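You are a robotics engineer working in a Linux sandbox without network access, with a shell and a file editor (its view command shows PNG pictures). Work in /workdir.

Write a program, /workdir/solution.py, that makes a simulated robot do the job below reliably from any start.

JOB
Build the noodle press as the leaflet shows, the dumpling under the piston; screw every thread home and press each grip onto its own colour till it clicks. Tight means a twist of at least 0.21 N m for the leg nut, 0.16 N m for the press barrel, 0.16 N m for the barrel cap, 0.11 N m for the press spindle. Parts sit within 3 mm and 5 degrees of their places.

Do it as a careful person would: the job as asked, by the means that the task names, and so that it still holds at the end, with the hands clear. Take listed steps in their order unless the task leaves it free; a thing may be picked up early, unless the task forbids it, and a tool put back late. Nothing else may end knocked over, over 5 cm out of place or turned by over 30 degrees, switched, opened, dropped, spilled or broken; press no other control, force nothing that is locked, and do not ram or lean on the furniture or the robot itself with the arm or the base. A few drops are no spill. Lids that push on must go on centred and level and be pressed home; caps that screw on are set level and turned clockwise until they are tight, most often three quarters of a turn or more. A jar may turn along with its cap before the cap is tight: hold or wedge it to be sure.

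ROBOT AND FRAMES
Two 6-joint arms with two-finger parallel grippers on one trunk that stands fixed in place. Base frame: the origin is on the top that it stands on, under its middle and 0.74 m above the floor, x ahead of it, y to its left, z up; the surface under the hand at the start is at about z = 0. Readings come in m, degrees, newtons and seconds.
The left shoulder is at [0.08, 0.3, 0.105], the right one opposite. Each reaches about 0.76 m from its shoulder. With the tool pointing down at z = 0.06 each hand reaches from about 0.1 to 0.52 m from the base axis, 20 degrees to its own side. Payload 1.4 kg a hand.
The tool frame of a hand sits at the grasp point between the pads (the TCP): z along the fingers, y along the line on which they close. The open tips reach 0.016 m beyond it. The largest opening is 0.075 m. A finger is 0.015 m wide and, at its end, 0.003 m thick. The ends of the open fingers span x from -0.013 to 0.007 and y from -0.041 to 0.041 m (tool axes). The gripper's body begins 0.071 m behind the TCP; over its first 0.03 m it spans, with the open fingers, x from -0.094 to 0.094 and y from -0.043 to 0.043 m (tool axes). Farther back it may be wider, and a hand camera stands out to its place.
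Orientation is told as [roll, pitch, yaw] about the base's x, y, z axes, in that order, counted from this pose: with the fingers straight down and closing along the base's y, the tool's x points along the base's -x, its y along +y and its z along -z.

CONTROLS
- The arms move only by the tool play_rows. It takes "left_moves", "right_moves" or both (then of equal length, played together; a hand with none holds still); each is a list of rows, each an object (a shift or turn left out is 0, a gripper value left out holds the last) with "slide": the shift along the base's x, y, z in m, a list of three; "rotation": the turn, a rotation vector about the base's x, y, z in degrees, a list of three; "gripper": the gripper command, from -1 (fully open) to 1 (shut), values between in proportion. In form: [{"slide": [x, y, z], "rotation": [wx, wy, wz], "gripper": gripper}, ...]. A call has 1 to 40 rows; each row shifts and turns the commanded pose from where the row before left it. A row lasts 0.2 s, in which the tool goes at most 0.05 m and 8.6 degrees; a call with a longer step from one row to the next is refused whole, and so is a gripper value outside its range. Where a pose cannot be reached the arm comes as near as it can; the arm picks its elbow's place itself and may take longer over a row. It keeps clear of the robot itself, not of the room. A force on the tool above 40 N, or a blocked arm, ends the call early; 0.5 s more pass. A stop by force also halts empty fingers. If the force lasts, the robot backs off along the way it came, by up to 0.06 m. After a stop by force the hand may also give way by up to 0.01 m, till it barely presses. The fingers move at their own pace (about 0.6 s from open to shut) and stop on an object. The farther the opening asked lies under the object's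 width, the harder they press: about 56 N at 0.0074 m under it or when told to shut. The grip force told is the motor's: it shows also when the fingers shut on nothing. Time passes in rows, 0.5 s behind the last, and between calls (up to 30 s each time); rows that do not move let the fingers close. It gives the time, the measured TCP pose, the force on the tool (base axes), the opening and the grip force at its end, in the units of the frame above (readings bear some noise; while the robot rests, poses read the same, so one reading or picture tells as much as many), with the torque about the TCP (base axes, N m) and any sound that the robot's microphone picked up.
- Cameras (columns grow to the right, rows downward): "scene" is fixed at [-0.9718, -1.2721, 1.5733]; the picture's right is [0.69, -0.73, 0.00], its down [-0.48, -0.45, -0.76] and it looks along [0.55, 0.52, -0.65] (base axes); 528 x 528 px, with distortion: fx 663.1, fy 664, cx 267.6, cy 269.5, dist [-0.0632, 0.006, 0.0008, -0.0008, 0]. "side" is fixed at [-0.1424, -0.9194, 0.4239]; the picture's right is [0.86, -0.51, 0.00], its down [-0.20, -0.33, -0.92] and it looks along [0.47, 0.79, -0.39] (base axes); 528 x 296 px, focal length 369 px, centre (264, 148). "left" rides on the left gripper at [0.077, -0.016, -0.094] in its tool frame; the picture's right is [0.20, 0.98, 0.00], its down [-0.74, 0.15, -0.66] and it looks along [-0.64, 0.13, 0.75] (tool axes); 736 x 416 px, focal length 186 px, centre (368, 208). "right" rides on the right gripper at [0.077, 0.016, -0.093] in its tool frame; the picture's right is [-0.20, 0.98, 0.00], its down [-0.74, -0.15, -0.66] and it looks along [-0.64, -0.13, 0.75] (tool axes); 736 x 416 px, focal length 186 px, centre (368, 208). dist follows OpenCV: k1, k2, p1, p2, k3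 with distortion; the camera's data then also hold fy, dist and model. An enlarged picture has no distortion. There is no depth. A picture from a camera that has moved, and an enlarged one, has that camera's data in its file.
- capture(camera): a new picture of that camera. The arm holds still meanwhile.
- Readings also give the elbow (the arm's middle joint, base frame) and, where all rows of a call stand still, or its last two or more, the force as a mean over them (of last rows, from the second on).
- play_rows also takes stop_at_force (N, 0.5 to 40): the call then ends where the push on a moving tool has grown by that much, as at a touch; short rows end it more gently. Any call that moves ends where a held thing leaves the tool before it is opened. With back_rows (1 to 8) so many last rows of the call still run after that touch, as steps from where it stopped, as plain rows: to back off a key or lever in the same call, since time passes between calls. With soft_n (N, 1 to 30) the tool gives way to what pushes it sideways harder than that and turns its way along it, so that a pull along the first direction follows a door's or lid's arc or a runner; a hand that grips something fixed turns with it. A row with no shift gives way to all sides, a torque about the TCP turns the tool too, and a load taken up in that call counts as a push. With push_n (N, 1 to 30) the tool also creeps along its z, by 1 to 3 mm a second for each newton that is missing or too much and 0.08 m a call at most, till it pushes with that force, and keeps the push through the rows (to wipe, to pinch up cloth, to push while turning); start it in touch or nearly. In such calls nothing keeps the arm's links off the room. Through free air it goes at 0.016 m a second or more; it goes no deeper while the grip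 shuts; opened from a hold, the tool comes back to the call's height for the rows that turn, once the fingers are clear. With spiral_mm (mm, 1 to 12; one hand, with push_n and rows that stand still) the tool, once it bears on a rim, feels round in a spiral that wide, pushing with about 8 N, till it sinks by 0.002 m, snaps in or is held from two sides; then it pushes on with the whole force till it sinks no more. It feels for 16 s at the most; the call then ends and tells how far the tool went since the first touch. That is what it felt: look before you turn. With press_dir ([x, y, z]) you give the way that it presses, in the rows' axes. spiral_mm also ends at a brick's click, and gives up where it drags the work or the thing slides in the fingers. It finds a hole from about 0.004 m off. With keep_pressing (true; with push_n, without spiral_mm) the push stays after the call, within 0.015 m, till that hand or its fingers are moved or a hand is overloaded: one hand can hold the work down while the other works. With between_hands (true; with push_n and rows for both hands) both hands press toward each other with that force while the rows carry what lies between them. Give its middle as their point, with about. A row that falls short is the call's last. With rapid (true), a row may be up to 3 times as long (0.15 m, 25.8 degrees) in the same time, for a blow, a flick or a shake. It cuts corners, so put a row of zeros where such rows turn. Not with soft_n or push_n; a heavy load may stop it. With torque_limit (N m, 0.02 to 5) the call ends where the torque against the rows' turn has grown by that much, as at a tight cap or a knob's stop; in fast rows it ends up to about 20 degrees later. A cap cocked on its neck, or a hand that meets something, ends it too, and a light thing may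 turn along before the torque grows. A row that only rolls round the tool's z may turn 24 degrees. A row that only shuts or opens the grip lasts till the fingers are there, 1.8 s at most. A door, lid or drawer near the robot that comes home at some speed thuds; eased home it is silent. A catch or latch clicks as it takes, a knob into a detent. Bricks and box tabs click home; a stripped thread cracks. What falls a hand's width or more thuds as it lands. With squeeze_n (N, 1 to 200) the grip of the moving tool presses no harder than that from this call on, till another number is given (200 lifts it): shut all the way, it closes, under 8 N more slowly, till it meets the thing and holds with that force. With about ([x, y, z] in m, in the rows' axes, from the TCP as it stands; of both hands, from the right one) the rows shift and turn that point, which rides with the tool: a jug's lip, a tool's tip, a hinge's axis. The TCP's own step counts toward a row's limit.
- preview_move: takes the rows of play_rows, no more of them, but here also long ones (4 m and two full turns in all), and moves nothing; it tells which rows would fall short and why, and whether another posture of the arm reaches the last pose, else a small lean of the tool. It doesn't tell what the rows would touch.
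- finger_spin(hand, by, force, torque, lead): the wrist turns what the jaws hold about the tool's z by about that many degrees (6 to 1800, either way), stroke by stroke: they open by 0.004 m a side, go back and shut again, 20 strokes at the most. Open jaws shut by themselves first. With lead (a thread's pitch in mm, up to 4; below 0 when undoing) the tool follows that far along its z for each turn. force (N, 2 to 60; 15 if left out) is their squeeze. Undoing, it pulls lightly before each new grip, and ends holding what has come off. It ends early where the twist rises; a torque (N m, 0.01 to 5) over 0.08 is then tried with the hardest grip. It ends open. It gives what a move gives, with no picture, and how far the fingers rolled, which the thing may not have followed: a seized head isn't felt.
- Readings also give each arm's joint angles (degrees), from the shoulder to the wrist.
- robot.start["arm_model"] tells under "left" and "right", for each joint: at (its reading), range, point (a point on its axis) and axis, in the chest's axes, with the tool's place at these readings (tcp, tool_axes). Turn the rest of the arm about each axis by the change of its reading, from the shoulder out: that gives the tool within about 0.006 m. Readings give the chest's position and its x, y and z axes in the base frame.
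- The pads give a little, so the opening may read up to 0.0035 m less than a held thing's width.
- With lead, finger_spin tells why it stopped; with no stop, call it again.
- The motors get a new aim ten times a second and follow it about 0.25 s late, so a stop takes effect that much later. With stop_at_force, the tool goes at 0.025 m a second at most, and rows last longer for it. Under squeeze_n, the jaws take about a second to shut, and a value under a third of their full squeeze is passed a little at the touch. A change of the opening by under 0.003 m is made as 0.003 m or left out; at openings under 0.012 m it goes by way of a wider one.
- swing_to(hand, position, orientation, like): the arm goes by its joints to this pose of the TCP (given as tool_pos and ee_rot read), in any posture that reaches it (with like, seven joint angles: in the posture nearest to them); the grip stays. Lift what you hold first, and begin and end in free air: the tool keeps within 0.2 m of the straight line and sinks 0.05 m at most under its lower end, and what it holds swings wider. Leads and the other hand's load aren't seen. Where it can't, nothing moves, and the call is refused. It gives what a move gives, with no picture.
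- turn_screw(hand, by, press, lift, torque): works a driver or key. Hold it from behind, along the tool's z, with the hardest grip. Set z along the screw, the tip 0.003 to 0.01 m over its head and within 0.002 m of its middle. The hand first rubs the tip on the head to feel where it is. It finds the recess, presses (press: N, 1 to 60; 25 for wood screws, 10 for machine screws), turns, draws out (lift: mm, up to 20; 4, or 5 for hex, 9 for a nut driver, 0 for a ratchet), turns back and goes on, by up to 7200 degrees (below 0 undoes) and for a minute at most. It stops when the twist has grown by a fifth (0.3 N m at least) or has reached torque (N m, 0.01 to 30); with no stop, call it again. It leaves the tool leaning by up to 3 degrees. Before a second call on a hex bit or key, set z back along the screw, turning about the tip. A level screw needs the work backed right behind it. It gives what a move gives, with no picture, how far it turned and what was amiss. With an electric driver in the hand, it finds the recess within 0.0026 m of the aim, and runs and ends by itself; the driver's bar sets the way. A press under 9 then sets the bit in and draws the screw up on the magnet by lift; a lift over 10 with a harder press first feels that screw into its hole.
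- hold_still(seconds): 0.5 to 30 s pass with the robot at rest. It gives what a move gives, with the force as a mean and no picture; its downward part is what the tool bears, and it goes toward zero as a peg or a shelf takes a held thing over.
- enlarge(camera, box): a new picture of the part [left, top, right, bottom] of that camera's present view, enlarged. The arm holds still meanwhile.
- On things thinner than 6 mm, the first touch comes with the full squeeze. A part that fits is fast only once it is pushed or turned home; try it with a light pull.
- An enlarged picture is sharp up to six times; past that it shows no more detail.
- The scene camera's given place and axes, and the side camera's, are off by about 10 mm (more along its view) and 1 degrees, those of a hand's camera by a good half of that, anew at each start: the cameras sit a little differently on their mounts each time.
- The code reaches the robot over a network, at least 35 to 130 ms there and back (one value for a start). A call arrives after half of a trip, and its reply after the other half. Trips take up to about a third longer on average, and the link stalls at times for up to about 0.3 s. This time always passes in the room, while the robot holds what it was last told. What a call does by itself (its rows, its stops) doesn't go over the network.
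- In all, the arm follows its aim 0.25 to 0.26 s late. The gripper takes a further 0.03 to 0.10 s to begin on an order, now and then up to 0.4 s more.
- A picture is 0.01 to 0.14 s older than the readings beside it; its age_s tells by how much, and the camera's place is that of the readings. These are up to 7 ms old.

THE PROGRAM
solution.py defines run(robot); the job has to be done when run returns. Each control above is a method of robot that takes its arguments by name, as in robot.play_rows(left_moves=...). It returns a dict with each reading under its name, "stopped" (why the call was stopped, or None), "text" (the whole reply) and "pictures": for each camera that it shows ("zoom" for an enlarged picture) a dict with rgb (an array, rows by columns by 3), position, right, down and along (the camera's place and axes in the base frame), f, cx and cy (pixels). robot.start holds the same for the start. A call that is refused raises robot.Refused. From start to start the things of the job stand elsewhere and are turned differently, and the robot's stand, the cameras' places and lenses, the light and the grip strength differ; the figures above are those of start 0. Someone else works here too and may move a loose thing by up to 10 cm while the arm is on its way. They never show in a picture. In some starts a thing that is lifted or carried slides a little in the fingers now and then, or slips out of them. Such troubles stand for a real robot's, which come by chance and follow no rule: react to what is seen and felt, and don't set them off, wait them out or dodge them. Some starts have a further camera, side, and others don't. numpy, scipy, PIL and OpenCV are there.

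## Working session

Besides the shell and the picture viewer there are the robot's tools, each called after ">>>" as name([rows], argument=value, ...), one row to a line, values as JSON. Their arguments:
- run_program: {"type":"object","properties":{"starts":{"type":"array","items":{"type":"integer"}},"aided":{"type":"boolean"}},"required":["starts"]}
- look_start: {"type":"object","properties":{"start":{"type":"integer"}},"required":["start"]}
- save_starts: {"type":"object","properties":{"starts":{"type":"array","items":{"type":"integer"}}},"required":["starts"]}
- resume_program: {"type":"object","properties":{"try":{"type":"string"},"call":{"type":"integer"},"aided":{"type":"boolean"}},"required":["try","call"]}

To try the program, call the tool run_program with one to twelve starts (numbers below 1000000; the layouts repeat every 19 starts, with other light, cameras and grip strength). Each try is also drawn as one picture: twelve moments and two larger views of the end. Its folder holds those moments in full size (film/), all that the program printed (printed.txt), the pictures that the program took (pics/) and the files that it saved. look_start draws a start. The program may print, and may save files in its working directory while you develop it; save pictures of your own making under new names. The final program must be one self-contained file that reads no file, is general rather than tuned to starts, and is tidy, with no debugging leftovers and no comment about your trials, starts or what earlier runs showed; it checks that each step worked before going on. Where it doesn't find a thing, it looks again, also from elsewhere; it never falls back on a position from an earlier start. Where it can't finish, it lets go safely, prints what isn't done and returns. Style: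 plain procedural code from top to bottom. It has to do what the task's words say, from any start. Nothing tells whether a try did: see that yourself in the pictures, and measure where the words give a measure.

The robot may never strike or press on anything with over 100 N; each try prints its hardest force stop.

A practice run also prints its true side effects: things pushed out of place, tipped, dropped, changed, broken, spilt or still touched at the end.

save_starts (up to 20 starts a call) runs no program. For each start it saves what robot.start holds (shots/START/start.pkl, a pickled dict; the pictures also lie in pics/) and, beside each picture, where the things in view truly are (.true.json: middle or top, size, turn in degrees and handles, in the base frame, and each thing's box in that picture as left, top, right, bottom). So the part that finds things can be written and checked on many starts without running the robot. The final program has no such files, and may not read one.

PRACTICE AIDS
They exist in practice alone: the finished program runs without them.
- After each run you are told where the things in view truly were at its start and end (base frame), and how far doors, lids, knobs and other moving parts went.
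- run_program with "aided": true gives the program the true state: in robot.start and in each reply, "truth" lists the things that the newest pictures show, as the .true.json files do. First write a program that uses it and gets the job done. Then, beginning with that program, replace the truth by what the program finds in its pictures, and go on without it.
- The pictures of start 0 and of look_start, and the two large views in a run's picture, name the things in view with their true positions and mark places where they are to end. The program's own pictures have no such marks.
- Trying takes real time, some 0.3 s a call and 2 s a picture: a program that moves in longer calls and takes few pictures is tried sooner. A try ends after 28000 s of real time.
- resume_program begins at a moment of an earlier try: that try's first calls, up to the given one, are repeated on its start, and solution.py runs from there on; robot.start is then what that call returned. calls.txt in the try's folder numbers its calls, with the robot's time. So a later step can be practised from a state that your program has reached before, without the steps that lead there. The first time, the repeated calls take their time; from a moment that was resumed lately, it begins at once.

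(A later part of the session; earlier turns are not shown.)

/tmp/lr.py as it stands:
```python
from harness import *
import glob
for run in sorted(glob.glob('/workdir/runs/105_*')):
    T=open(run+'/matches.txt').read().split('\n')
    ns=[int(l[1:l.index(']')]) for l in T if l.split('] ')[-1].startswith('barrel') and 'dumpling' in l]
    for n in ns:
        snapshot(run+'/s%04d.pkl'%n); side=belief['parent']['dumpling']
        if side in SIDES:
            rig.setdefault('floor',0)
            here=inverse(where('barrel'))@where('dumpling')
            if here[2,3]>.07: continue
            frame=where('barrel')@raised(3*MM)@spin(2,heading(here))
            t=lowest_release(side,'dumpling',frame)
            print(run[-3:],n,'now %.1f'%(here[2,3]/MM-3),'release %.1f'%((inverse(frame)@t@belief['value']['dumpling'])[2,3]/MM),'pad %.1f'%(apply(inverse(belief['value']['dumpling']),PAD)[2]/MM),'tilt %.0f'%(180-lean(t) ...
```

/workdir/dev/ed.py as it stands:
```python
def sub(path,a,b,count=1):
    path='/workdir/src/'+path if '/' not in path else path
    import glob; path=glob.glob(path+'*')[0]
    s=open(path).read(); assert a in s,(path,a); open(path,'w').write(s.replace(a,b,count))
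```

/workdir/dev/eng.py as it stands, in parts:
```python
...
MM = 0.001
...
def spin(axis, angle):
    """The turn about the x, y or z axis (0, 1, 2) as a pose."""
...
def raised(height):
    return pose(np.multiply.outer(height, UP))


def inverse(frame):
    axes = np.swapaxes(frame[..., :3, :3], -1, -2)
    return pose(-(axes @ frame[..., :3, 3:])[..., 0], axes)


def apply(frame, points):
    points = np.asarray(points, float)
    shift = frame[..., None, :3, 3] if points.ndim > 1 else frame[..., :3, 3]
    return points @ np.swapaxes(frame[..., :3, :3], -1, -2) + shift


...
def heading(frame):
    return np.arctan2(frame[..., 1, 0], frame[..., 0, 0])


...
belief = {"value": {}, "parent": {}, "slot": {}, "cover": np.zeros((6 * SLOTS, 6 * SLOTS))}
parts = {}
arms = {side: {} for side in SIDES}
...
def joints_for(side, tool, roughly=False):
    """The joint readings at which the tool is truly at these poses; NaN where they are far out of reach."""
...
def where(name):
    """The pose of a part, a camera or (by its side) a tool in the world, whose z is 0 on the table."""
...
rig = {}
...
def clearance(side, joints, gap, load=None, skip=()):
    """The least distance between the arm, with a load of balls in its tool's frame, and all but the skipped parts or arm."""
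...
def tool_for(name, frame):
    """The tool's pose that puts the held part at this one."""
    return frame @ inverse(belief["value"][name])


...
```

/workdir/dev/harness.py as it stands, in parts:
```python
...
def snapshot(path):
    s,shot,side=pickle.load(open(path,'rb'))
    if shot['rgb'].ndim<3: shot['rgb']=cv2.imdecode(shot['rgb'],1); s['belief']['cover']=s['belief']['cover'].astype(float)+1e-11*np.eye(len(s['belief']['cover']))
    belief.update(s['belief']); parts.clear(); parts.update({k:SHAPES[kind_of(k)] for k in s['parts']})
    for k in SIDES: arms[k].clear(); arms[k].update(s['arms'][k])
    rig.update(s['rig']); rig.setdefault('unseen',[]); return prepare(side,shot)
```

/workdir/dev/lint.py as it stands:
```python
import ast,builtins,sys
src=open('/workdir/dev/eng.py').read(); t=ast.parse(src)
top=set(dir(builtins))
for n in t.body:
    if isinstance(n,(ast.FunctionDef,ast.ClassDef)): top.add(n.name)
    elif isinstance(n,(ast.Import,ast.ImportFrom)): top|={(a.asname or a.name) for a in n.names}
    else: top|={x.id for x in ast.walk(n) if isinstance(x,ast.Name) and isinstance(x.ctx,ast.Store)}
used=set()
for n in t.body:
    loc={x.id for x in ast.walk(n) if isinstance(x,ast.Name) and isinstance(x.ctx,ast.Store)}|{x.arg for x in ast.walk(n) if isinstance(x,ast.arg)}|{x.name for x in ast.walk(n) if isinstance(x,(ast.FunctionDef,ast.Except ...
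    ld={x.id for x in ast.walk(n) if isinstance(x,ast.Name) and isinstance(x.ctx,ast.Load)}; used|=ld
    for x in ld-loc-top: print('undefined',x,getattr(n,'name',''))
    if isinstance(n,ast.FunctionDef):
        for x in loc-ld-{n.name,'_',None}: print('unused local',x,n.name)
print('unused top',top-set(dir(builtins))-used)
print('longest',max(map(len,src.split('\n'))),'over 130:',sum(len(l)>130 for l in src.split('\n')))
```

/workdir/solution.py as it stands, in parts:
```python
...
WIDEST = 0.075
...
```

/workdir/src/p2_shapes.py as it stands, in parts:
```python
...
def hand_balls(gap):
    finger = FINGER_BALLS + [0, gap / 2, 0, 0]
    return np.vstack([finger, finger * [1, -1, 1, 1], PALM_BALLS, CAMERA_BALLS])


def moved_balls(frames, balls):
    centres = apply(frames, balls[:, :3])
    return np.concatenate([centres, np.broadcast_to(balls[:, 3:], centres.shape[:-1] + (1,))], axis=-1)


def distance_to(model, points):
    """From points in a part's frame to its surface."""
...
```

```bash
cd /workdir && ls runs | tail -30 | tr '\n' ' '; r=$(ls -d runs/105_* | head -1); ls $r | grep -v '^s[0-9]' | head -20; grep -n dumpling $r/matches.txt | head -20; grep -n -A12 "take dumpling" $r/trace.txt | head -40
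```

```text
104_start17 104_start4 104_start6 104_start7 105_start114 105_start117 105_start118 105_start119 105_start120 105_start121 105_start124 105_start131 106_start134 106_start135 106_start141 106_start142 106_start144 106_start145 106_start146 106_start147 107_start200 107_start201 107_start202 107_start203 107_start204 107_start205 107_start206 107_start207 107_start208 107_start209 calls.txt
ck_1067.pkl
ck_120.pkl
ck_1250.pkl
ck_1304.pkl
ck_1377.pkl
ck_1378.pkl
ck_156.pkl
ck_189.pkl
ck_220.pkl
ck_258.pkl
ck_312.pkl
ck_376.pkl
ck_458.pkl
ck_540.pkl
ck_622.pkl
ck_684.pkl
ck_757.pkl
ck_808.pkl
ck_836.pkl
4:[85] base 0.90 leg 1 0.72 leg 2 0.52 die 0.88 cap 0.46 dumpling 0.72 nut 1 0.93 leaflet 1.00 rack 0.54
9:[103] base 0.85 plate 0.84 spindle 0.24 piston 0.76 die 0.83 cap 0.87 nut 3 0.96 nut 2 0.85 dumpling 0.45 red grip 0.88 nut 1 0.69 leaflet 0.98
13:[119] dish 0.90 dumpling 0.87
14:[126] dish 0.94 barrel 0.85 base 0.75 leg 1 0.77 leg 2 0.75 dumpling 0.66 nut 1 0.69 green grip 0.79 leaflet 0.81 rack 0.73
15:[127] dish 0.98 barrel 0.86 base 0.67 dumpling 0.57 nut 1 0.93 leaflet 0.76
16:[132] dish 0.88 barrel 0.87 base 0.82 dumpling 0.57 nut 1 0.66 leaflet 0.68
17:[138] dish 0.88 plate 0.99 barrel 0.79 base 0.85 dumpling 0.69 nut 1 0.71 leaflet 0.74
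18:[141] dish 0.88 barrel 0.79 base 0.95 dumpling 0.60 nut 1 0.72 leaflet 0.82
22:[161] base 0.92 leg 1 0.87 leg 2 0.64 spindle 0.93 dish 0.94 leg 3 0.74 cap 0.95 red grip 0.93 nut 1 0.97 green grip 0.93 dumpling 0.39 leaflet 1.00 rack 0.59
50:[289] base 0.85 plate 0.92 dish 0.87 leg 2 0.89 leg 3 0.89 nut 1 0.97 dumpling 0.27 leaflet 1.00 rack 0.68
51:[295] base 0.83 plate 0.90 dish 0.95 leg 2 0.87 leg 3 0.91 nut 1 0.93 dumpling 0.39 leaflet 1.00 rack 0.66
52:[297] base 0.83 plate 0.92 dish 0.92 leg 2 0.85 leg 3 0.85 nut 1 0.98 dumpling 0.37 leaflet 0.98 rack 0.70
53:[312] base 0.85 plate 0.88 leg 1 0.23 dish 0.98 leg 2 0.88 leg 3 0.97 nut 1 0.93 dumpling 0.37 leaflet 1.00 rack 0.69
54:[317] plate 0.90 base 0.80 leg 3 0.86 nut 1 0.89 dumpling 0.41 green grip 1.00 leaflet 0.99 rack 0.60
85:[488] leg 3 0.84 nut 3 0.79 plate 0.92 dumpling 0.40 leaflet 1.00
102:[583] plate 0.80 base 0.77 spindle 0.87 leg 1 0.87 dish 0.67 leg 3 0.94 cap 0.89 piston 0.72 red grip 0.89 nut 1 0.89 nut 3 0.79 dumpling 0.43 leaflet 1.00 rack 0.88
112:[626] barrel 0.80 dumpling 0.61 leaflet 0.93
113:[627] barrel 0.75 dumpling 0.68
114:[632] barrel 0.83 dumpling 0.62
115:[635] barrel 0.85 dumpling 0.73
185:[686 t1137] take dumpling left cost 0.36 placing 0.01 tilt 15 [0.476 0.157 0.003]
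186-[702 t1161] set down dumpling
187-   [710 t1174] lowered [ 0.8 -1.8  0.   0.  -0.2] F[0 0 2] T-0.02 g36.6 [([0.125, 0.02], 32.0, 0, 0.0)]
188:[716 t1182] take dumpling right cost 1.27 placing 1.23 tilt 23 [0.119 0.024 0.   ]
189-   [739 t1210] fit [ 0.6  0.6 87.9 -0.2 -0.2] [ 0.1 -0.5 88.5 -0.4 -0.2] F[ 0 -1  0] T-0.02 g36.6 [([0.271, -0.108], -17.0, 1, 0.185)]
190-   [748 t1222] lowered [ 3.9 -2.2 -0.3  0.1 -0. ] F[2 2 1] T0.02 g36.6 [([0.268, -0.112], -17.0, 0, 0.152)]
191-   [748 t1222] entered [ 3.9 -2.2 55.7  0.1 -0. ] F[2 2 1] T0.02 g36.6
192-   [754 t1228] dumpling match 0.00 [-0.  0.  3.]
193-   [757 t1233] dumpling match 1.00 [-2.6  1.5  3.1]
194-   [757 t1233] looked from elsewhere dumpling 1.00 [([0.273, -0.106], -20.0, 0, 0.097)]
195-[757 t1233] ASKEW [-2.6  1.5] truth [  2.   3. -18.] 0
196-[757 t1233] DONE dumpling  [([0.273, -0.106], -20.0, 0, 0.097)]
197-== [757] dumpling  sim 1233 real 1512 (waiting 1303)
198-dumpling: it has landed askew
199-   [767 t1246] height 0.1
200-   [768 t1253] wind -154/-155 tilt 22 z95.4 F[-1 -2  1] T-0.06 g53.6 [([0.271, -0.109], 164.0, 0, 0.095)]
--
221:[810 t1356] take dumpling right cost 0.42 placing 0.16 tilt 15 [ 0.268 -0.102  0.098]
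222-[827 t1375] set down dumpling
223-   [833 t1386] lowered [-1.6  0.8 -0.8  0.  -0.3] F[ 2 -1  5] T-0.01 g35.2 [([0.06, -0.495], -124.0, 0, 0.0)]
224-[836 t1388] DONE dumpling REMOVED [([0.06, -0.495], -124.0, 0, 0.0)]
225-== [836] dumpling  sim 1388 real 1759 (waiting 1530)
226-[843 t1396] take barrel right cost 0.91 placing 0.53 tilt 15 [0.119 0.046 0.   ]
227-   [865 t1422] fit [ 0.3 -1.4 20.6 -0.4 -0.5] [ 0.9 -4.3 20.8 -0.2 -0.3] F[ 0  0 -1] T0.06 g54.8 [([0.274, -0.105], -126.0, 0, 0.114)]
228-   [870 t1428] fit [ 0.1  0.4  5.9 -0.2  0.1] [-0.2  0.1  6.2 -0.2  0.1] F[ 3 -1 11] T0.01 g54.8 [([0.271, -0.109], -127.0, 0, 0.1)]
229-   [870 t1428] entered [-0.2  0.1  6.2 -0.2  0.1] F[ 3 -1 11] T0.01 g54.8
230-   [873 t1431] height 6.2
231-   [875 t1442] wind 233/235 tilt 0 z99.3 F[2 1 2] T0.09 g54.0 [([0.271, -0.109], 6.0, 0, 0.099)]
232-   [877 t1452] wind 233/235 tilt 0 z98.0 F[2 2 0] T0.09 g54.0 [([0.271, -0.109], 137.0, 0, 0.098)]
233-   [878 t1452] height 3.6
--
248:[900 t1501] take dumpling right cost 1.41 placing 1.24 tilt 23 [ 0.059 -0.494  0.   ]
249-   [921 t1528] fit [-1.8 -1.3 87.9 -0.5 -0.4] [-1.6 -1.2 88.3 -0.4 -0.3] F[-1 -1 -2] T0.07 g34.8 [([0.273, -0.11], -39.0, 1, 0.185)]
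250-   [931 t1542] lowered [ 1.2 -2.5  0.1  0.2  0.3] F[2 1 2] T-0.01 g34.8 [([0.274, -0.107], -42.0, 0, 0.152)]
251-   [931 t1542] entered [ 1.2 -2.5 56.1  0.2  0.3] F[2 1 2] T-0.01 g34.8
252-   [937 t1547] dumpling match 0.00 [-0.  0.  3.]
253-   [939 t1552] dumpling match 1.00 [-0.6  0.2  3.1]
254-   [939 t1552] looked from elsewhere dumpling 1.00 [([0.27, -0.109], -42.0, 0, 0.097)]
255-[939 t1552] lies true [-0.6  0.2] truth [ -1.   0. -18.] 0
256-[939 t1552] DONE dumpling  [([0.27, -0.109], -42.0, 0, 0.097)]
```

```bash
cd /workdir && sed -i 's/if here\[2,3\]>.07: continue/if here[2,3]>.12: continue/' /tmp/lr.py && PYTHONPATH=dev:$PYTHONPATH timeout 300 python /tmp/lr.py; PYTHONPATH=dev:$PYTHONPATH timeout 250 python dev/dudrop4.py
```

```text
114 739 now 88.5 release 57.5 pad 28.2 tilt 23
114 921 now 88.3 release 57.0 pad 28.6 tilt 23
117 693 now 88.5 release 56.5 pad 28.8 tilt 23
117 874 now 90.7 release 57.5 pad 27.7 tilt 23
118 762 now 88.4 release 56.5 pad 28.9 tilt 23
118 935 now 87.5 release 57.0 pad 28.3 tilt 23
119 623 now 88.1 release 59.0 pad 26.5 tilt 22
119 789 now 88.0 release 58.0 pad 27.2 tilt 22
120 724 now 87.3 release 56.5 pad 28.7 tilt 23
120 906 now 89.9 release 58.0 pad 27.5 tilt 23
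121 686 now 88.9 release 57.5 pad 27.8 tilt 22
121 894 now 87.4 release 59.0 pad 26.5 tilt 23
121 1053 now 88.5 release 57.5 pad 28.0 tilt 23
121 1204 now 87.6 release 58.0 pad 27.6 tilt 22
124 582 now 86.0 release 56.0 pad 29.1 tilt 23
124 732 now 87.9 release 58.0 pad 27.2 tilt 22
131 717 now 90.0 release 57.5 pad 28.0 tilt 22

fall 51.6: [53.7 102 p29 t0 F5 clean 1.4] 
fall 52.6: [0.0 060 p0 t1 F3 BOUNCE 1.4] [0.0 095 p0 t0 F4 clean 1.4] [0.0 097 p0 t1 F3 BOUNCE 3.6] [53.0 102 p30 t0 F4 BOUNCE 3.0] [53.6 102 p28 t0 F3 clean 0.0] [53.6 102 p30 t0 F4 clean 1.0] [54.0 100 p30 t1 F5 clean 0.0] [54.0 102 p30 t0 F5 clean 1.4] [54.1 101 p33 t1 F5 BOUNCE 2.0] 
fall 53.6: [0.0 065 p0 t0 F4 clean 1.4] [0.0 066 p0 t0 F3 clean 1.0] [0.0 091 p0 t0 F5 clean 0.0] [0.0 095 p0 t1 F4 clean 0.0] [53.7 102 p31 t0 F6 BOUNCE 3.2] [53.9 102 p28 t0 F5 clean 0.0] [54.1 101 p32 t0 F6 BOUNCE 3.6] [54.5 102 p30 t0 F4 clean 0.0] [55.2 104 p27 t0 F5 BOUNCE 2.2] 
fall 54.6: [0.0 069 p0 t0 F3 BOUNCE 2.8] [0.0 096 p0 t0 F6 clean 1.0] [54.3 101 p30 t1 F4 BOUNCE 2.0] [54.9 104 p29 t0 F5 BOUNCE 2.8] [55.2 104 p27 t0 F5 BOUNCE 2.8] [55.4 104 p27 t0 F4 BOUNCE 1.4] [55.8 106 p30 t0 F5 BOUNCE 4.5] [56.0 104 p28 t0 F4 clean 1.0] [56.0 104 p29 t0 F4 BOUNCE 3.2] [56.0 104 p30 t0 F3 clean 2.0] 
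fall 55.6: [56.0 104 p27 t0 F5 BOUNCE 4.1] [56.0 104 p28 t0 F3 BOUNCE 3.6] [56.0 104 p28 t0 F6 clean 1.4] [56.1 104 p28 t0 F5 BOUNCE 2.2] [56.1 105 p29 t0 F6 clean 1.0] [56.4 104 p28 t0 F5 BOUNCE 2.8] [56.5 104 p27 t0 F4 clean 0.0] [56.6 105 p29 t0 F5 BOUNCE 3.6] [56.7 106 p28 t0 F5 BOUNCE 3.6] [57.4 106 p29 t2 F3 BOUNCE 2.8] [57.5 105 p28 t3 F3 BOUNCE 2.8] 
fall 56.6: [56.4 105 p29 t1 F3 BOUNCE 2.8] [56.8 106 p28 t0 F5 BOUNCE 3.6] [56.9 105 p29 t0 F4 BOUNCE 3.6] [57.1 105 p28 t0 F4 BOUNCE 4.2] [57.2 105 p28 t0 F4 BOUNCE 2.2] [57.2 106 p28 t0 F4 clean 1.0] [57.2 106 p29 t0 F4 BOUNCE 2.2] [57.4 105 p27 t0 F3 clean 1.0] [57.4 105 p28 t0 F4 BOUNCE 3.6] [57.4 105 p28 t0 F4 clean 1.4] [57.4 105 p29 t0 F6 clean 1.0] [57.4 106 p28 t0 F4 BOUNCE 1.4] [57.5 105 p27 t0 F6 clean 2.0] [57.5 106 p28 t0 F4 clean 1.0] [57.7 106 p29 t0 F5 clean 1.0] [58.0 106 p28 t0 F4 clean 1.4] 
fall 57.6: [57.9 105 p27 t0 F5 clean 1.0] [58.1 105 p28 t0 F5 clean 1.0] [58.4 106 p27 t0 F4 BOUNCE 3.2] [59.0 105 p26 t0 F5 BOUNCE 4.1] 
fall 58.6: [58.6 106 p27 t0 F6 BOUNCE 2.2] [59.0 105 p26 t0 F4 BOUNCE 3.6] [59.2 106 p27 t0 F4 clean 0.0] 
```

```bash
cd /workdir && sed -n 150,215p src/p2_shapes.py; cat > /tmp/lr2.py <<'E'
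from harness import *
snapshot('/workdir/runs/105_start114/s0921.pkl'); side=belief['parent']['dumpling']; rig.setdefault('floor',0)
here=inverse(where('barrel'))@where('dumpling')
frame=where('barrel')@raised(3*MM)@spin(2,heading(here))
hs=np.arange(48,60,1)
tools=tool_for('dumpling',frame@raised(hs*MM))
print(hs, arms[side]['held width'])
for gap in (36,42,44,46.5):
    print(gap,(clearance(side,joints_for(side,tools),gap*MM)/MM).round(1))
    b=hand_balls(gap*MM); m=moved_balls(tools[6:7],b)[0]
    d=distance_to(parts['barrel'],apply(inverse(where('barrel')),m[:,:3]))-m[:,3]
    for i in np.argsort(d)[:3]: print('   ',(b[i]/MM).round(1),round(d[i]/MM,1),(apply(inverse(where('barrel')),m[i,:3])/MM).round(1))
E
PYTHONPATH=dev:$PYTHONPATH timeout 300 python /tmp/lr2.py
```

```text
FINGER_BALLS = finger_balls()
PALM_BALLS = np.array([(x, y, -75, 16) for x in (-82, -57, -32, -7) for y in (-29, 0, 29)]
                      + [(-44, 0, z, 36) for z in (-105, -135, -165)] + [(-78, 0, -98, 20)]) * MM
CAMERA_BALLS = np.array([(10, 0, -118, 16), (45, 0, -115, 16), (85, -16, -108, 20), (85, 16, -108, 20)]) * MM
FOOT_BALLS = np.array([(4, y, -71, 38) for y in range(-78, 79, 26)]) * MM
ARM_BALLS = {
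    0: np.array([(0, 0, -60, 55), (10, 0, 0, 55)]) * MM,
    1: np.array([(0, 0, z, 42) for z in (70, 120, 170, 220, 264)]) * MM,
    2: np.array([(20, 0, 50, 42)] + [(x, 0, 60, 36) for x in (70, 115, 160, 205, 245)]) * MM,
    3: np.array([(0, 0, -40, 42), (32, 0, -28, 34)] + [(x, 0, -74, 42) for x in (-20, 25, 72)]) * MM,
}


def hand_balls(gap):
    finger = FINGER_BALLS + [0, gap / 2, 0, 0]
    return np.vstack([finger, finger * [1, -1, 1, 1], PALM_BALLS, CAMERA_BALLS])


def moved_balls(frames, balls):
    centres = apply(frames, balls[:, :3])
    return np.concatenate([centres, np.broadcast_to(balls[:, 3:], centres.shape[:-1] + (1,))], axis=-1)


def distance_to(model, points):
    """From points in a part's frame to its surface."""
    nearest = np.full(len(points), 9.0)
    for faces in model["solids"]:
        nearest = np.minimum(nearest, (points @ faces[:, :3].T + faces[:, 3]).max(axis=1))
    for x, y, r0, z0, r1, z1 in model["skins"]:
        r, z = np.hypot(points[:, 0] - x, points[:, 1] - y) - r0, points[:, 2] - z0
        share = np.clip((r * (r1 - r0) + z * (z1 - z0)) / ((r1 - r0) ** 2 + (z1 - z0) ** 2), 0, 1)
        nearest = np.minimum(nearest, np.hypot(r - share * (r1 - r0), z - share * (z1 - z0)))
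    return nearest


def behind_solid(faces, eye, rays, ends, swell=-0.2 * MM):
    slopes = rays @ faces[:, :3].T + 1e-12
    crossings = (swell - faces[:, 3] - faces[:, :3] @ eye) / slopes
    entry = np.where(slopes < 0, crossings, 0).max(axis=1)
    return entry < np.minimum(np.where(slopes > 0, crossings, 9).min(axis=1), ends)


def behind_part(model, eye, points):
    """Which points a part hides from the eye, all in the part's frame."""
    rays = points - eye
    ends = 1 - 1.2 * MM / length(rays)
    hidden = np.zeros(len(points), bool)
    for faces in model["solids"]:
        hidden |= behind_solid(faces, eye, rays, ends)
    with np.errstate(all="ignore"):
        for x, y, r0, z0, r1, z1 in model["skins"]:
            start = eye - [x, y, 0]
            if z0 == z1:
                share = (z0 - start[2]) / rays[:, 2]
                r = length(start[:2] + share[:, None] * rays[:, :2])
                hidden |= (share > 0) & (share < ends) & (r >= min(r0, r1)) & (r < max(r0, r1) - 0.2 * MM)
                continue
            slope = (r1 - r0) / (z1 - z0)
            r = r0 - 0.2 * MM + slope * (start[2] - z0)
            a = rays[:, 0] ** 2 + rays[:, 1] ** 2 - (slope * rays[:, 2]) ** 2
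            b = rays[:, :2] @ start[:2] - r * slope * rays[:, 2]
            root = np.sqrt(b * b - a * (start[:2] @ start[:2] - r * r))
            for share in ((-b - root) / a, (-b + root) / a):
                z = start[2] + share * rays[:, 2]
                hidden |= (share > 0) & (share < ends) & (z > min(z0, z1)) & (z < max(z0, z1))
[48 49 50 51 52 53 54 55 56 57 58 59] 0.042
36 [1.6 1.6 1.6 1.8 2.3 2.5 2.6 2.8 3.2 3.8 4.5 5.2]
    [  5. -20.  14.   2.] 2.6 [-18.3  -8.4  78.6]
    [ 5. 20. 14.  2.] 2.8 [15.8 12.4 79.4]
    [  1.9 -20.   14.    2. ] 3.0 [-16.8 -10.9  79.9]
42 [-1.4 -1.3 -1.2 -0.6 -0.5 -0.5 -0.4  0.2  1.   1.9  2.8  3.8]
    [  5. -23.  14.   2.] -0.3 [-20.9 -10.   78.6]
    [ 5. 23. 14.  2.] 0.2 [18.4 13.9 79.5]
    [  1.9 -23.   14.    2. ] 0.4 [-19.4 -12.5  79.8]
44 [-2.2 -2.  -1.8 -1.6 -1.5 -1.5 -1.2 -0.3  0.6  1.6  2.6  3.6]
    [  5. -24.  14.   2.] -1.2 [-21.7 -10.5  78.6]
    [ 5. 24. 14.  2.] -0.4 [19.3 14.4 79.5]
    [  1.9 -24.   14.    2. ] -0.1 [-20.3 -13.   79.8]
46.5 [-2.1 -2.  -1.9 -2.  -1.8 -1.5 -1.5 -0.5  0.5  1.5  2.5  3.5]
    [  5.  -25.2  14.    2. ] -1.5 [-22.8 -11.2  78.5]
    [ 5.  25.2 14.   2. ] -0.5 [20.3 15.1 79.5]
    [  1.9 -25.2  14.    2. ] -0.2 [-21.3 -13.6  79.8]
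```

```bash
cd /workdir && PYTHONPATH=dev:$PYTHONPATH python - <<'E'
from ed import sub
sub('p7','''    return min(width + {"dumpling": 2, "piston": 4.5}.get(name, 11) * MM, WIDEST)''','''    return min(width + (4.5 if name in ("dumpling", "piston") else 11) * MM, WIDEST)''')
E
python dev/build.py final; python dev/lint.py; cat dev/build.py; diff solution.py dev/sol_107.py | grep -c '^[<>]'
```

```text
2893 lines
unused top {'run'}
longest 130 over 130: 0
import glob, sys
src=''.join(open(f).read() for f in sorted(glob.glob('/workdir/src/p*.py')))
open('/workdir/dev/eng.py','w').write(src)
if 'final' in sys.argv: open('/workdir/solution.py','w').write(src)
print(src.count('\n'),'lines')
35
```

>>> run_program(starts=[210,211,212,213,214,215,216,217,218,219])

```text
start 210: the program ran to its end; ended at 1813 s after 1026 calls; force stops 0; side effects: none; picture: runs/108_start210/film.png
truly, at the start (base frame, m): press base middle [0.33, 0.227, 0.018], turned -90.0 degrees; noodle dish middle [0.086, 0.532, 0.014], turned 18.0 degrees; press leg middle [0.493, 0.078, 0.054], turned -106.0 degrees; press leg middle [0.48, 0.03, 0.054], turned -106.0 degrees; press leg middle [0.466, -0.018, 0.054], turned -106.0 degrees; press top plate middle [0.398, 0.486, 0.009], turned -20.0 degrees; noodle die middle [0.152, 0.097, 0.008], turned 25.0 degrees; rice dumpling middle [0.482, 0.177, 0.018], turned -75.0 degrees; press piston middle [0.252, -0.169, 0.015], turned -20.0 degrees; leg nut middle [0.405, -0.14, 0.007], turned 93.0 degrees; leg nut middle [0.183, -0.036, 0.007], turned 163.0 degrees; leg nut middle [0.302, 0.04, 0.007], turned -86.0 degrees; press barrel middle [0.322, 0.705, 0.039], turned -150.0 degrees; barrel cap middle [0.102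, 0.003, 0.014], turned 93.0 degrees; press spindle middle [0.449, -0.076, 0.046], turned -16.0 degrees; red spindle grip middle [0.237, 0.378, 0.011], turned -88.0 degrees
truly, at the end (base frame, m): press base middle [0.33, 0.227, 0.018], turned -90.0 degrees; noodle dish middle [0.33, 0.225, 0.028], turned -80.0 degrees; press leg middle [0.29, 0.157, 0.062], turned -121.0 degrees; press leg middle [0.41, 0.227, 0.062], turned -91.0 degrees; press leg middle [0.289, 0.296, 0.062], turned -63.0 degrees; press top plate middle [0.35, 0.228, 0.092], turned -90.0 degrees; noodle die middle [0.329, 0.228, 0.101], turned 82.0 degrees; rice dumpling middle [0.33, 0.228, 0.115], turned -29.0 degrees; leg nut middle [0.289, 0.296, 0.101], turned 127.0 degrees; leg nut middle [0.29, 0.157, 0.101], turned -168.0 degrees; leg nut middle [0.41, 0.227, 0.101], turned -58.0 degrees; press barrel middle [0.33, 0.228, 0.133], turned 172.0 degrees; barrel cap middle [0.33, 0.228, 0.176], turned -162.0 degrees; press spindle middle [0.33, 0.228, 0.208], turned -13.0 degrees; red spindle grip middle [0.289, 0.237, 0.243], turned 165.0 degrees; green spindle grip middle [0.37, 0.218, 0.243], turned 166.0 degrees
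The press is built.

start 211: the program ran to its end; ended at 1376 s after 4032 calls; force stops 0; side effects: none; picture: runs/108_start211/film.png
truly, at the start (base frame, m): press base middle [0.188, -0.054, 0.018], turned 107.0 degrees; noodle dish middle [0.168, 0.456, 0.014], turned -174.0 degrees; press leg middle [0.411, -0.177, 0.054], turned -81.0 degrees; press leg middle [0.419, -0.226, 0.054], turned -81.0 degrees; press leg middle [0.427, -0.276, 0.054], turned -81.0 degrees; press top plate middle [0.255, 0.209, 0.009], turned 97.0 degrees; noodle die middle [0.441, 0.003, 0.008], turned 168.0 degrees; rice dumpling middle [0.516, 0.412, 0.018], turned 87.0 degrees; press piston middle [0.155, -0.424, 0.015], turned -28.0 degrees; leg nut middle [0.343, -0.241, 0.007], turned -87.0 degrees; leg nut middle [0.164, -0.274, 0.007], turned -24.0 degrees; leg nut middle [0.428, -0.44, 0.007], turned -16.0 degrees; press barrel middle [0.332, 0.402, 0.039], turned 110.0 degrees; barrel cap middle [0.306, -0.463, 0.014], turned -24.0 degrees; press spindle middle [0.437, -0.335, 0.046], turned 9.0 degrees; red spindle grip middle [0.254, -0.279, 0.011], turned 138.0 degrees
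truly, at the end (base frame, m): press base middle [0.188, -0.054, 0.018], turned 107.0 degrees; noodle dish middle [0.168, 0.456, 0.014], turned -174.0 degrees; press leg middle [0.411, -0.177, 0.054], turned -81.0 degrees; press leg middle [0.419, -0.226, 0.054], turned -81.0 degrees; press leg middle [0.427, -0.276, 0.054], turned -81.0 degrees; press top plate middle [0.255, 0.209, 0.009], turned 97.0 degrees; noodle die middle [0.441, 0.003, 0.008], turned 168.0 degrees; rice dumpling middle [0.516, 0.412, 0.018], turned 87.0 degrees; press piston middle [0.155, -0.424, 0.015], turned -28.0 degrees; leg nut middle [0.343, -0.241, 0.007], turned -87.0 degrees; leg nut middle [0.164, -0.274, 0.007], turned -24.0 degrees; leg nut middle [0.428, -0.44, 0.007], turned -16.0 degrees; press barrel middle [0.332, 0.402, 0.039], turned 110.0 degrees; barrel cap middle [0.306, -0.463, 0.014], turned -24.0 degrees; press spindle middle [0.437, -0.335, 0.046], turned 9.0 degrees; red spindle grip middle [0.254, -0.279, 0.011], turned 138.0 degrees
dish: what was taken for it is something else
dish: it was not found
dish: it was not found
dish: no grasp was found
dish: no grasp was found
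dish: no grasp was found
dish: no grasp was found
dish: no grasp was found
dish: it is no longer where it was
dish: it is no longer where it was
dish: it was not found
dish: no grasp was found
Not done: dish, leg 1, leg 2, leg 3, plate, nut 1, nut 2, nut 3, die, barrel, dumpling, piston, cap, spindle, red grip, green grip

start 212: the program ran to its end; ended at 3451 s after 2047 calls; force stops 0; side effects: none; picture: runs/108_start212/film.png
truly, at the start (base frame, m): press base middle [0.344, -0.236, 0.018], turned -89.0 degrees; noodle dish middle [0.22, 0.23, 0.014], turned 76.0 degrees; press leg middle [0.445, -0.4, 0.054], turned -89.0 degrees; press leg middle [0.446, -0.45, 0.054], turned -89.0 degrees; press leg middle [0.447, -0.5, 0.054], turned -89.0 degrees; press top plate middle [0.247, 0.005, 0.009], turned 31.0 degrees; noodle die middle [0.159, -0.435, 0.008], turned -107.0 degrees; rice dumpling middle [0.468, -0.027, 0.021], turned -27.0 degrees; press piston middle [0.306, -0.444, 0.015], turned 9.0 degrees; leg nut middle [0.148, -0.2, 0.007], turned 99.0 degrees; leg nut middle [0.519, -0.354, 0.007], turned 122.0 degrees; leg nut middle [0.222, -0.563, 0.007], turned 158.0 degrees; press barrel middle [0.462, 0.187, 0.039], turned 35.0 degrees; barrel cap middle [0.479, -0.651, 0.014], turned -177.0 degrees; press spindle middle [0.449, -0.56, 0.046], turned 1.0 degrees; red spindle grip middle [0.636, -0.511, 0.011], turned -79.0 degrees
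truly, at the end (base frame, m): press base middle [0.344, -0.236, 0.018], turned -89.0 degrees; noodle dish middle [0.346, -0.235, 0.028], turned 7.0 degrees; press leg middle [0.303, -0.167, 0.062], turned -61.0 degrees; press leg middle [0.424, -0.234, 0.062], turned -89.0 degrees; press leg middle [0.306, -0.306, 0.062], turned -121.0 degrees; press top plate middle [0.334, -0.219, 0.092], turned 31.0 degrees; noodle die middle [0.344, -0.236, 0.101], turned -2.0 degrees; rice dumpling middle [0.344, -0.236, 0.115], turned -6.0 degrees; press piston middle [0.344, -0.236, 0.148], turned 59.0 degrees; leg nut middle [0.424, -0.234, 0.101], turned -10.0 degrees; leg nut middle [0.303, -0.167, 0.101], turned 145.0 degrees; leg nut middle [0.306, -0.306, 0.101], turned -160.0 degrees; press barrel middle [0.344, -0.236, 0.133], turned 75.0 degrees; barrel cap middle [0.344, -0.236, 0.176], turned -112.0 degrees; press spindle middle [0.344, -0.236, 0.208], turned 30.0 degrees; red spindle grip middle [0.308, -0.257, 0.243], turned -151.0 degrees
leg 2: it did not go in
dumpling: it has landed askew
dumpling: it has landed askew
dumpling: it has landed askew
dumpling: it has landed askew
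The press is built.

start 213: the program ran to its end; ended at 2418 s after 1473 calls; force stops 0; side effects: none; picture: runs/108_start213/film.png
truly, at the start (base frame, m): press base middle [0.341, -0.137, 0.018], turned -85.0 degrees; noodle dish middle [0.337, 0.381, 0.014], turned 35.0 degrees; press leg middle [0.43, -0.305, 0.054], turned -94.0 degrees; press leg middle [0.427, -0.355, 0.054], turned -94.0 degrees; press leg middle [0.424, -0.405, 0.054], turned -94.0 degrees; press top plate middle [0.286, 0.081, 0.009], turned 95.0 degrees; noodle die middle [0.176, -0.429, 0.008], turned -28.0 degrees; rice dumpling middle [0.55, 0.286, 0.018], turned -144.0 degrees; press piston middle [0.167, -0.337, 0.015], turned -21.0 degrees; leg nut middle [0.165, -0.158, 0.007], turned -106.0 degrees; leg nut middle [0.155, -0.544, 0.007], turned 112.0 degrees; leg nut middle [0.244, -0.34, 0.007], turned -13.0 degrees; press barrel middle [0.564, 0.189, 0.039], turned 46.0 degrees; barrel cap middle [0.311, -0.65, 0.014], turned -116.0 degrees; press spindle middle [0.42, -0.465, 0.046], turned -4.0 degrees; red spindle grip middle [0.526, -0.526, 0.011], turned -40.0 degrees
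truly, at the end (base frame, m): press base middle [0.341, -0.137, 0.018], turned -85.0 degrees; noodle dish middle [0.342, -0.138, 0.028], turned -24.0 degrees; press leg middle [0.295, -0.072, 0.062], turned -57.0 degrees; press leg middle [0.307, -0.21, 0.062], turned -118.0 degrees; press leg middle [0.421, -0.13, 0.062], turned -87.0 degrees; press top plate middle [0.329, -0.12, 0.092], turned 35.0 degrees; rice dumpling middle [0.343, -0.135, 0.115], turned 94.0 degrees; press piston middle [0.341, -0.135, 0.148], turned -27.0 degrees; leg nut middle [0.307, -0.21, 0.101], turned 160.0 degrees; leg nut middle [0.421, -0.13, 0.101], turned -155.0 degrees; leg nut middle [0.295, -0.072, 0.101], turned 1.0 degrees; press barrel middle [0.341, -0.136, 0.133], turned -49.0 degrees; barrel cap middle [0.341, -0.136, 0.176], turned -9.0 degrees; press spindle middle [0.341, -0.136, 0.208], turned 45.0 degrees; red spindle grip middle [0.311, -0.166, 0.243], turned -115.0 degrees; green spindle grip middle [0.37, -0.106, 0.243], turned -152.0 degrees
leg 3: it did not go in
leg 3: it did not go in
dumpling: it is no longer where it was
piston: the hand would come too near the robot's body
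The press is built.

start 214: the program ran to its end; ended at 1993 s after 1195 calls; force stops 0; side effects: none; picture: runs/108_start214/film.png
truly, at the start (base frame, m): press base middle [0.318, -0.158, 0.018], turned -94.0 degrees; noodle dish middle [0.41, 0.27, 0.014], turned 161.0 degrees; press leg middle [0.404, -0.359, 0.054], turned -92.0 degrees; press leg middle [0.402, -0.409, 0.054], turned -92.0 degrees; press leg middle [0.399, -0.459, 0.054], turned -92.0 degrees; press top plate middle [0.329, 0.099, 0.009], turned -171.0 degrees; noodle die middle [0.483, -0.108, 0.008], turned 168.0 degrees; rice dumpling middle [0.473, 0.008, 0.018], turned -119.0 degrees; press piston middle [0.274, -0.422, 0.015], turned -62.0 degrees; leg nut middle [0.321, -0.322, 0.007], turned 72.0 degrees; leg nut middle [0.482, -0.201, 0.007], turned -42.0 degrees; leg nut middle [0.475, -0.583, 0.007], turned -58.0 degrees; press barrel middle [0.589, 0.18, 0.039], turned 101.0 degrees; barrel cap middle [0.497, -0.378, 0.014], turned -124.0 degrees; press spindle middle [0.397, -0.519, 0.046], turned -2.0 degrees; red spindle grip middle [0.142, -0.155, 0.011], turned -94.0 degrees
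truly, at the end (base frame, m): press base middle [0.318, -0.158, 0.018], turned -94.0 degrees; noodle dish middle [0.319, -0.159, 0.028], turned 138.0 degrees; press leg middle [0.283, -0.086, 0.062], turned -67.0 degrees; press leg middle [0.398, -0.164, 0.062], turned -97.0 degrees; press leg middle [0.273, -0.224, 0.062], turned -36.0 degrees; press top plate middle [0.306, -0.174, 0.092], turned 146.0 degrees; noodle die middle [0.317, -0.157, 0.101], turned -166.0 degrees; rice dumpling middle [0.319, -0.157, 0.115], turned -126.0 degrees; press piston middle [0.318, -0.158, 0.148], turned -24.0 degrees; leg nut middle [0.398, -0.164, 0.101], turned 86.0 degrees; leg nut middle [0.273, -0.224, 0.101], turned -40.0 degrees; leg nut middle [0.283, -0.086, 0.101], turned 13.0 degrees; press barrel middle [0.317, -0.158, 0.133], turned 17.0 degrees; barrel cap middle [0.317, -0.158, 0.176], turned -64.0 degrees; press spindle middle [0.317, -0.158, 0.208], turned 45.0 degrees; red spindle grip middle [0.287, -0.187, 0.243], turned -153.0 degrees
cap: it is no longer where it was
cap: it does not sit in its place
cap: it is fast in its thread already
The press is built.

start 215: the program ran to its end; ended at 2525 s after 1527 calls; force stops 0; side effects: none; picture: runs/108_start215/film.png
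truly, at the start (base frame, m): press base middle [0.292, 0.064, 0.018], turned -2.0 degrees; noodle dish middle [0.272, 0.449, 0.014], turned 176.0 degrees; press leg middle [0.485, -0.113, 0.054], turned -95.0 degrees; press leg middle [0.481, -0.163, 0.054], turned -95.0 degrees; press leg middle [0.477, -0.213, 0.054], turned -95.0 degrees; press top plate middle [0.338, 0.281, 0.009], turned -90.0 degrees; noodle die middle [0.218, -0.394, 0.008], turned -174.0 degrees; rice dumpling middle [0.479, 0.143, 0.018], turned 88.0 degrees; press piston middle [0.188, -0.164, 0.015], turned 31.0 degrees; leg nut middle [0.379, -0.349, 0.007], turned 6.0 degrees; leg nut middle [0.496, 0.055, 0.007], turned -172.0 degrees; leg nut middle [0.298, -0.245, 0.007], turned -127.0 degrees; press barrel middle [0.419, 0.447, 0.039], turned -114.0 degrees; barrel cap middle [0.306, -0.13, 0.014], turned -172.0 degrees; press spindle middle [0.473, -0.273, 0.046], turned -5.0 degrees; red spindle grip middle [0.081, -0.149, 0.011], turned -158.0 degrees
truly, at the end (base frame, m): press base middle [0.292, 0.064, 0.018], turned -2.0 degrees; noodle dish middle [0.294, 0.064, 0.028], turned 75.0 degrees; press leg middle [0.222, 0.026, 0.062], turned -65.0 degrees; press leg middle [0.36, 0.022, 0.062], turned -34.0 degrees; press leg middle [0.295, 0.144, 0.062], turned 85.0 degrees; press top plate middle [0.31, 0.054, 0.092], turned -122.0 degrees; noodle die middle [0.292, 0.064, 0.101], turned -124.0 degrees; rice dumpling middle [0.291, 0.065, 0.115], turned 130.0 degrees; press piston middle [0.293, 0.065, 0.148], turned 59.0 degrees; leg nut middle [0.295, 0.144, 0.101], turned 106.0 degrees; leg nut middle [0.222, 0.026, 0.101], turned 152.0 degrees; leg nut middle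 [0.36, 0.022, 0.101], turned -86.0 degrees; press barrel middle [0.293, 0.065, 0.133], turned 84.0 degrees; barrel cap middle [0.293, 0.065, 0.176], turned -114.0 degrees; press spindle middle [0.293, 0.065, 0.208], turned 65.0 degrees; red spindle grip middle [0.275, 0.027, 0.243], turned -139.0 degrees
dumpling: it has landed askew
barrel: it slipped out of the hand
The press is built.

start 216: the program ran to its end; ended at 2162 s after 1280 calls; force stops 0; side effects: none; picture: runs/108_start216/film.png
truly, at the start (base frame, m): press base middle [0.319, 0.268, 0.018], turned -88.0 degrees; noodle dish middle [0.265, 0.692, 0.014], turned 65.0 degrees; press leg middle [0.465, 0.051, 0.054], turned -77.0 degrees; press leg middle [0.476, 0.002, 0.054], turned -77.0 degrees; press leg middle [0.487, -0.047, 0.054], turned -77.0 degrees; press top plate middle [0.327, 0.476, 0.009], turned -94.0 degrees; noodle die middle [0.495, 0.231, 0.008], turned -6.0 degrees; rice dumpling middle [0.422, 0.75, 0.018], turned 80.0 degrees; press piston middle [0.161, 0.238, 0.015], turned -66.0 degrees; leg nut middle [0.217, 0.074, 0.007], turned -170.0 degrees; leg nut middle [0.178, 0.414, 0.007], turned 17.0 degrees; leg nut middle [0.077, -0.047, 0.007], turned 56.0 degrees; press barrel middle [0.538, 0.637, 0.039], turned -92.0 degrees; barrel cap middle [0.367, -0.011, 0.014], turned -23.0 degrees; press spindle middle [0.501, -0.105, 0.046], turned 13.0 degrees; red spindle grip middle [0.171, -0.228, 0.011], turned -138.0 degrees
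truly, at the end (base frame, m): press base middle [0.32, 0.268, 0.018], turned -88.0 degrees; noodle dish middle [0.321, 0.269, 0.028], turned -53.0 degrees; press leg middle [0.399, 0.271, 0.062], turned -90.0 degrees; press leg middle [0.282, 0.197, 0.062], turned -29.0 degrees; press leg middle [0.277, 0.335, 0.062], turned 30.0 degrees; press top plate middle [0.339, 0.269, 0.092], turned -88.0 degrees; noodle die middle [0.32, 0.268, 0.101], turned -22.0 degrees; rice dumpling middle [0.32, 0.268, 0.115], turned 40.0 degrees; press piston middle [0.32, 0.268, 0.148], turned 31.0 degrees; leg nut middle [0.277, 0.335, 0.101], turned -114.0 degrees; leg nut middle [0.399, 0.271, 0.101], turned -2.0 degrees; leg nut middle [0.282, 0.197, 0.101], turned 96.0 degrees; press barrel middle [0.319, 0.268, 0.133], turned 75.0 degrees; barrel cap middle [0.319, 0.268, 0.176], turned 48.0 degrees; press spindle middle [0.319, 0.268, 0.208], turned -12.0 degrees; red spindle grip middle [0.278, 0.277, 0.243], turned -176.0 degrees
dumpling: it has landed askew
The press is built.

start 217: the program ran to its end; ended at 2028 s after 1287 calls; force stops 0; side effects: none; picture: runs/108_start217/film.png
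truly, at the start (base frame, m): press base middle [0.183, -0.01, 0.018], turned -13.0 degrees; noodle dish middle [0.259, 0.495, 0.014], turned 80.0 degrees; press leg middle [0.437, -0.056, 0.054], turned -100.0 degrees; press leg middle [0.429, -0.106, 0.054], turned -100.0 degrees; press leg middle [0.421, -0.155, 0.054], turned -100.0 degrees; press top plate middle [0.23, 0.254, 0.009], turned -168.0 degrees; noodle die middle [0.294, -0.248, 0.008], turned 36.0 degrees; rice dumpling middle [0.421, 0.221, 0.018], turned 17.0 degrees; press piston middle [0.388, -0.388, 0.015], turned 59.0 degrees; leg nut middle [0.251, -0.42, 0.007], turned -34.0 degrees; leg nut middle [0.39, 0.105, 0.007], turned -152.0 degrees; leg nut middle [0.289, -0.362, 0.007], turned 78.0 degrees; press barrel middle [0.611, 0.433, 0.039], turned 106.0 degrees; barrel cap middle [0.613, -0.283, 0.014], turned 179.0 degrees; press spindle middle [0.411, -0.214, 0.046], turned -10.0 degrees; red spindle grip middle [0.528, -0.198, 0.011], turned 35.0 degrees
truly, at the end (base frame, m): press base middle [0.182, -0.01, 0.018], turned -13.0 degrees; noodle dish middle [0.184, -0.01, 0.028], turned -42.0 degrees; press leg middle [0.241, -0.065, 0.062], turned -46.0 degrees; press leg middle [0.2, 0.068, 0.062], turned -16.0 degrees; press leg middle [0.106, -0.034, 0.062], turned 16.0 degrees; press top plate middle [0.163, -0.016, 0.092], turned 107.0 degrees; noodle die middle [0.183, -0.011, 0.101], turned 85.0 degrees; rice dumpling middle [0.182, -0.009, 0.115], turned -49.0 degrees; press piston middle [0.183, -0.01, 0.148], turned 131.0 degrees; leg nut middle [0.2, 0.068, 0.101], turned 36.0 degrees; leg nut middle [0.241, -0.065, 0.101], turned 173.0 degrees; leg nut middle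 [0.106, -0.034, 0.101], turned -158.0 degrees; press barrel middle [0.182, -0.01, 0.133], turned 47.0 degrees; barrel cap middle [0.182, -0.01, 0.176], turned -71.0 degrees; press spindle middle [0.182, -0.01, 0.208], turned 92.0 degrees; red spindle grip middle [0.183, -0.052, 0.243], turned -137.0 degrees
cap: it slipped out of the hand
cap: it is no longer where it was
The press is built.

start 218: the program ran to its end; ended at 2229 s after 1317 calls; force stops 0; side effects: none; picture: runs/108_start218/film.png
truly, at the start (base frame, m): press base middle [0.369, -0.254, 0.018], turned 98.0 degrees; noodle dish middle [0.158, 0.192, 0.014], turned 90.0 degrees; press leg middle [0.339, -0.416, 0.054], turned -72.0 degrees; press leg middle [0.354, -0.464, 0.054], turned -72.0 degrees; press leg middle [0.37, -0.511, 0.054], turned -72.0 degrees; press top plate middle [0.291, -0.018, 0.009], turned -67.0 degrees; noodle die middle [0.088, -0.537, 0.008], turned 22.0 degrees; rice dumpling middle [0.526, 0.063, 0.018], turned -63.0 degrees; press piston middle [0.178, -0.584, 0.015], turned -113.0 degrees; leg nut middle [0.421, -0.65, 0.007], turned -172.0 degrees; leg nut middle [0.133, -0.237, 0.007], turned -26.0 degrees; leg nut middle [0.214, -0.453, 0.007], turned -164.0 degrees; press barrel middle [0.412, 0.262, 0.039], turned 95.0 degrees; barrel cap middle [0.141, -0.387, 0.014], turned -96.0 degrees; press spindle middle [0.388, -0.568, 0.046], turned 18.0 degrees; red spindle grip middle [0.15, -0.676, 0.011], turned -155.0 degrees
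truly, at the end (base frame, m): press base middle [0.369, -0.253, 0.018], turned 98.0 degrees; noodle dish middle [0.371, -0.254, 0.028], turned -40.0 degrees; press leg middle [0.29, -0.264, 0.062], turned -85.0 degrees; press leg middle [0.419, -0.317, 0.062], turned 37.0 degrees; press leg middle [0.399, -0.179, 0.062], turned -24.0 degrees; press top plate middle [0.382, -0.27, 0.092], turned -142.0 degrees; noodle die middle [0.369, -0.253, 0.101], turned 106.0 degrees; rice dumpling middle [0.37, -0.255, 0.115], turned -141.0 degrees; press piston middle [0.37, -0.254, 0.148], turned -42.0 degrees; leg nut middle [0.399, -0.179, 0.101], turned -135.0 degrees; leg nut middle [0.419, -0.317, 0.101], turned 105.0 degrees; leg nut middle [0.29, -0.264, 0.101], turned -135.0 degrees; press barrel middle [0.369, -0.254, 0.133], turned 71.0 degrees; barrel cap middle [0.369, -0.254, 0.176], turned -26.0 degrees; press spindle middle [0.369, -0.254, 0.208], turned 29.0 degrees; red spindle grip middle [0.332, -0.274, 0.243], turned -169.0 degrees
cap: it slipped out of the hand
cap: it slipped out of the hand
green grip: it lies the other way round
The press is built.

start 219: the program ran to its end; ended at 1732 s after 1017 calls; force stops 0; side effects: none; picture: runs/108_start219/film.png
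truly, at the start (base frame, m): press base middle [0.337, 0.294, 0.018], turned -94.0 degrees; noodle dish middle [0.32, 0.724, 0.014], turned -78.0 degrees; press leg middle [0.444, 0.122, 0.054], turned -92.0 degrees; press leg middle [0.442, 0.072, 0.054], turned -92.0 degrees; press leg middle [0.44, 0.022, 0.054], turned -92.0 degrees; press top plate middle [0.264, 0.514, 0.009], turned -75.0 degrees; noodle die middle [0.235, 0.09, 0.008], turned 77.0 degrees; rice dumpling middle [0.425, 0.45, 0.018], turned 50.0 degrees; press piston middle [0.308, -0.237, 0.015], turned -94.0 degrees; leg nut middle [0.471, -0.103, 0.007], turned -20.0 degrees; leg nut middle [0.336, -0.137, 0.007], turned 100.0 degrees; leg nut middle [0.221, -0.131, 0.007], turned 137.0 degrees; press barrel middle [0.452, 0.749, 0.039], turned 156.0 degrees; barrel cap middle [0.299, -0.06, 0.014], turned 97.0 degrees; press spindle middle [0.438, -0.038, 0.046], turned -2.0 degrees; red spindle grip middle [0.552, -0.008, 0.011], turned 152.0 degrees
truly, at the end (base frame, m): press base middle [0.337, 0.294, 0.018], turned -94.0 degrees; noodle dish middle [0.337, 0.293, 0.028], turned 163.0 degrees; press leg middle [0.417, 0.289, 0.062], turned -96.0 degrees; press leg middle [0.302, 0.365, 0.062], turned -66.0 degrees; press leg middle [0.293, 0.227, 0.062], turned -127.0 degrees; press top plate middle [0.357, 0.293, 0.092], turned -94.0 degrees; noodle die middle [0.336, 0.293, 0.101], turned 117.0 degrees; rice dumpling middle [0.335, 0.292, 0.115], turned 22.0 degrees; press piston middle [0.336, 0.294, 0.148], turned -31.0 degrees; leg nut middle [0.293, 0.227, 0.101], turned -26.0 degrees; leg nut middle [0.302, 0.365, 0.101], turned 168.0 degrees; leg nut middle [0.417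, 0.289, 0.101], turned -162.0 degrees; press barrel middle [0.337, 0.294, 0.133], turned 133.0 degrees; barrel cap middle [0.337, 0.294, 0.176], turned -177.0 degrees; press spindle middle [0.337, 0.294, 0.208], turned 11.0 degrees; red spindle grip middle [0.296, 0.286, 0.243], turned 155.0 degrees
green grip: it slipped out of the hand
The press is built.
```

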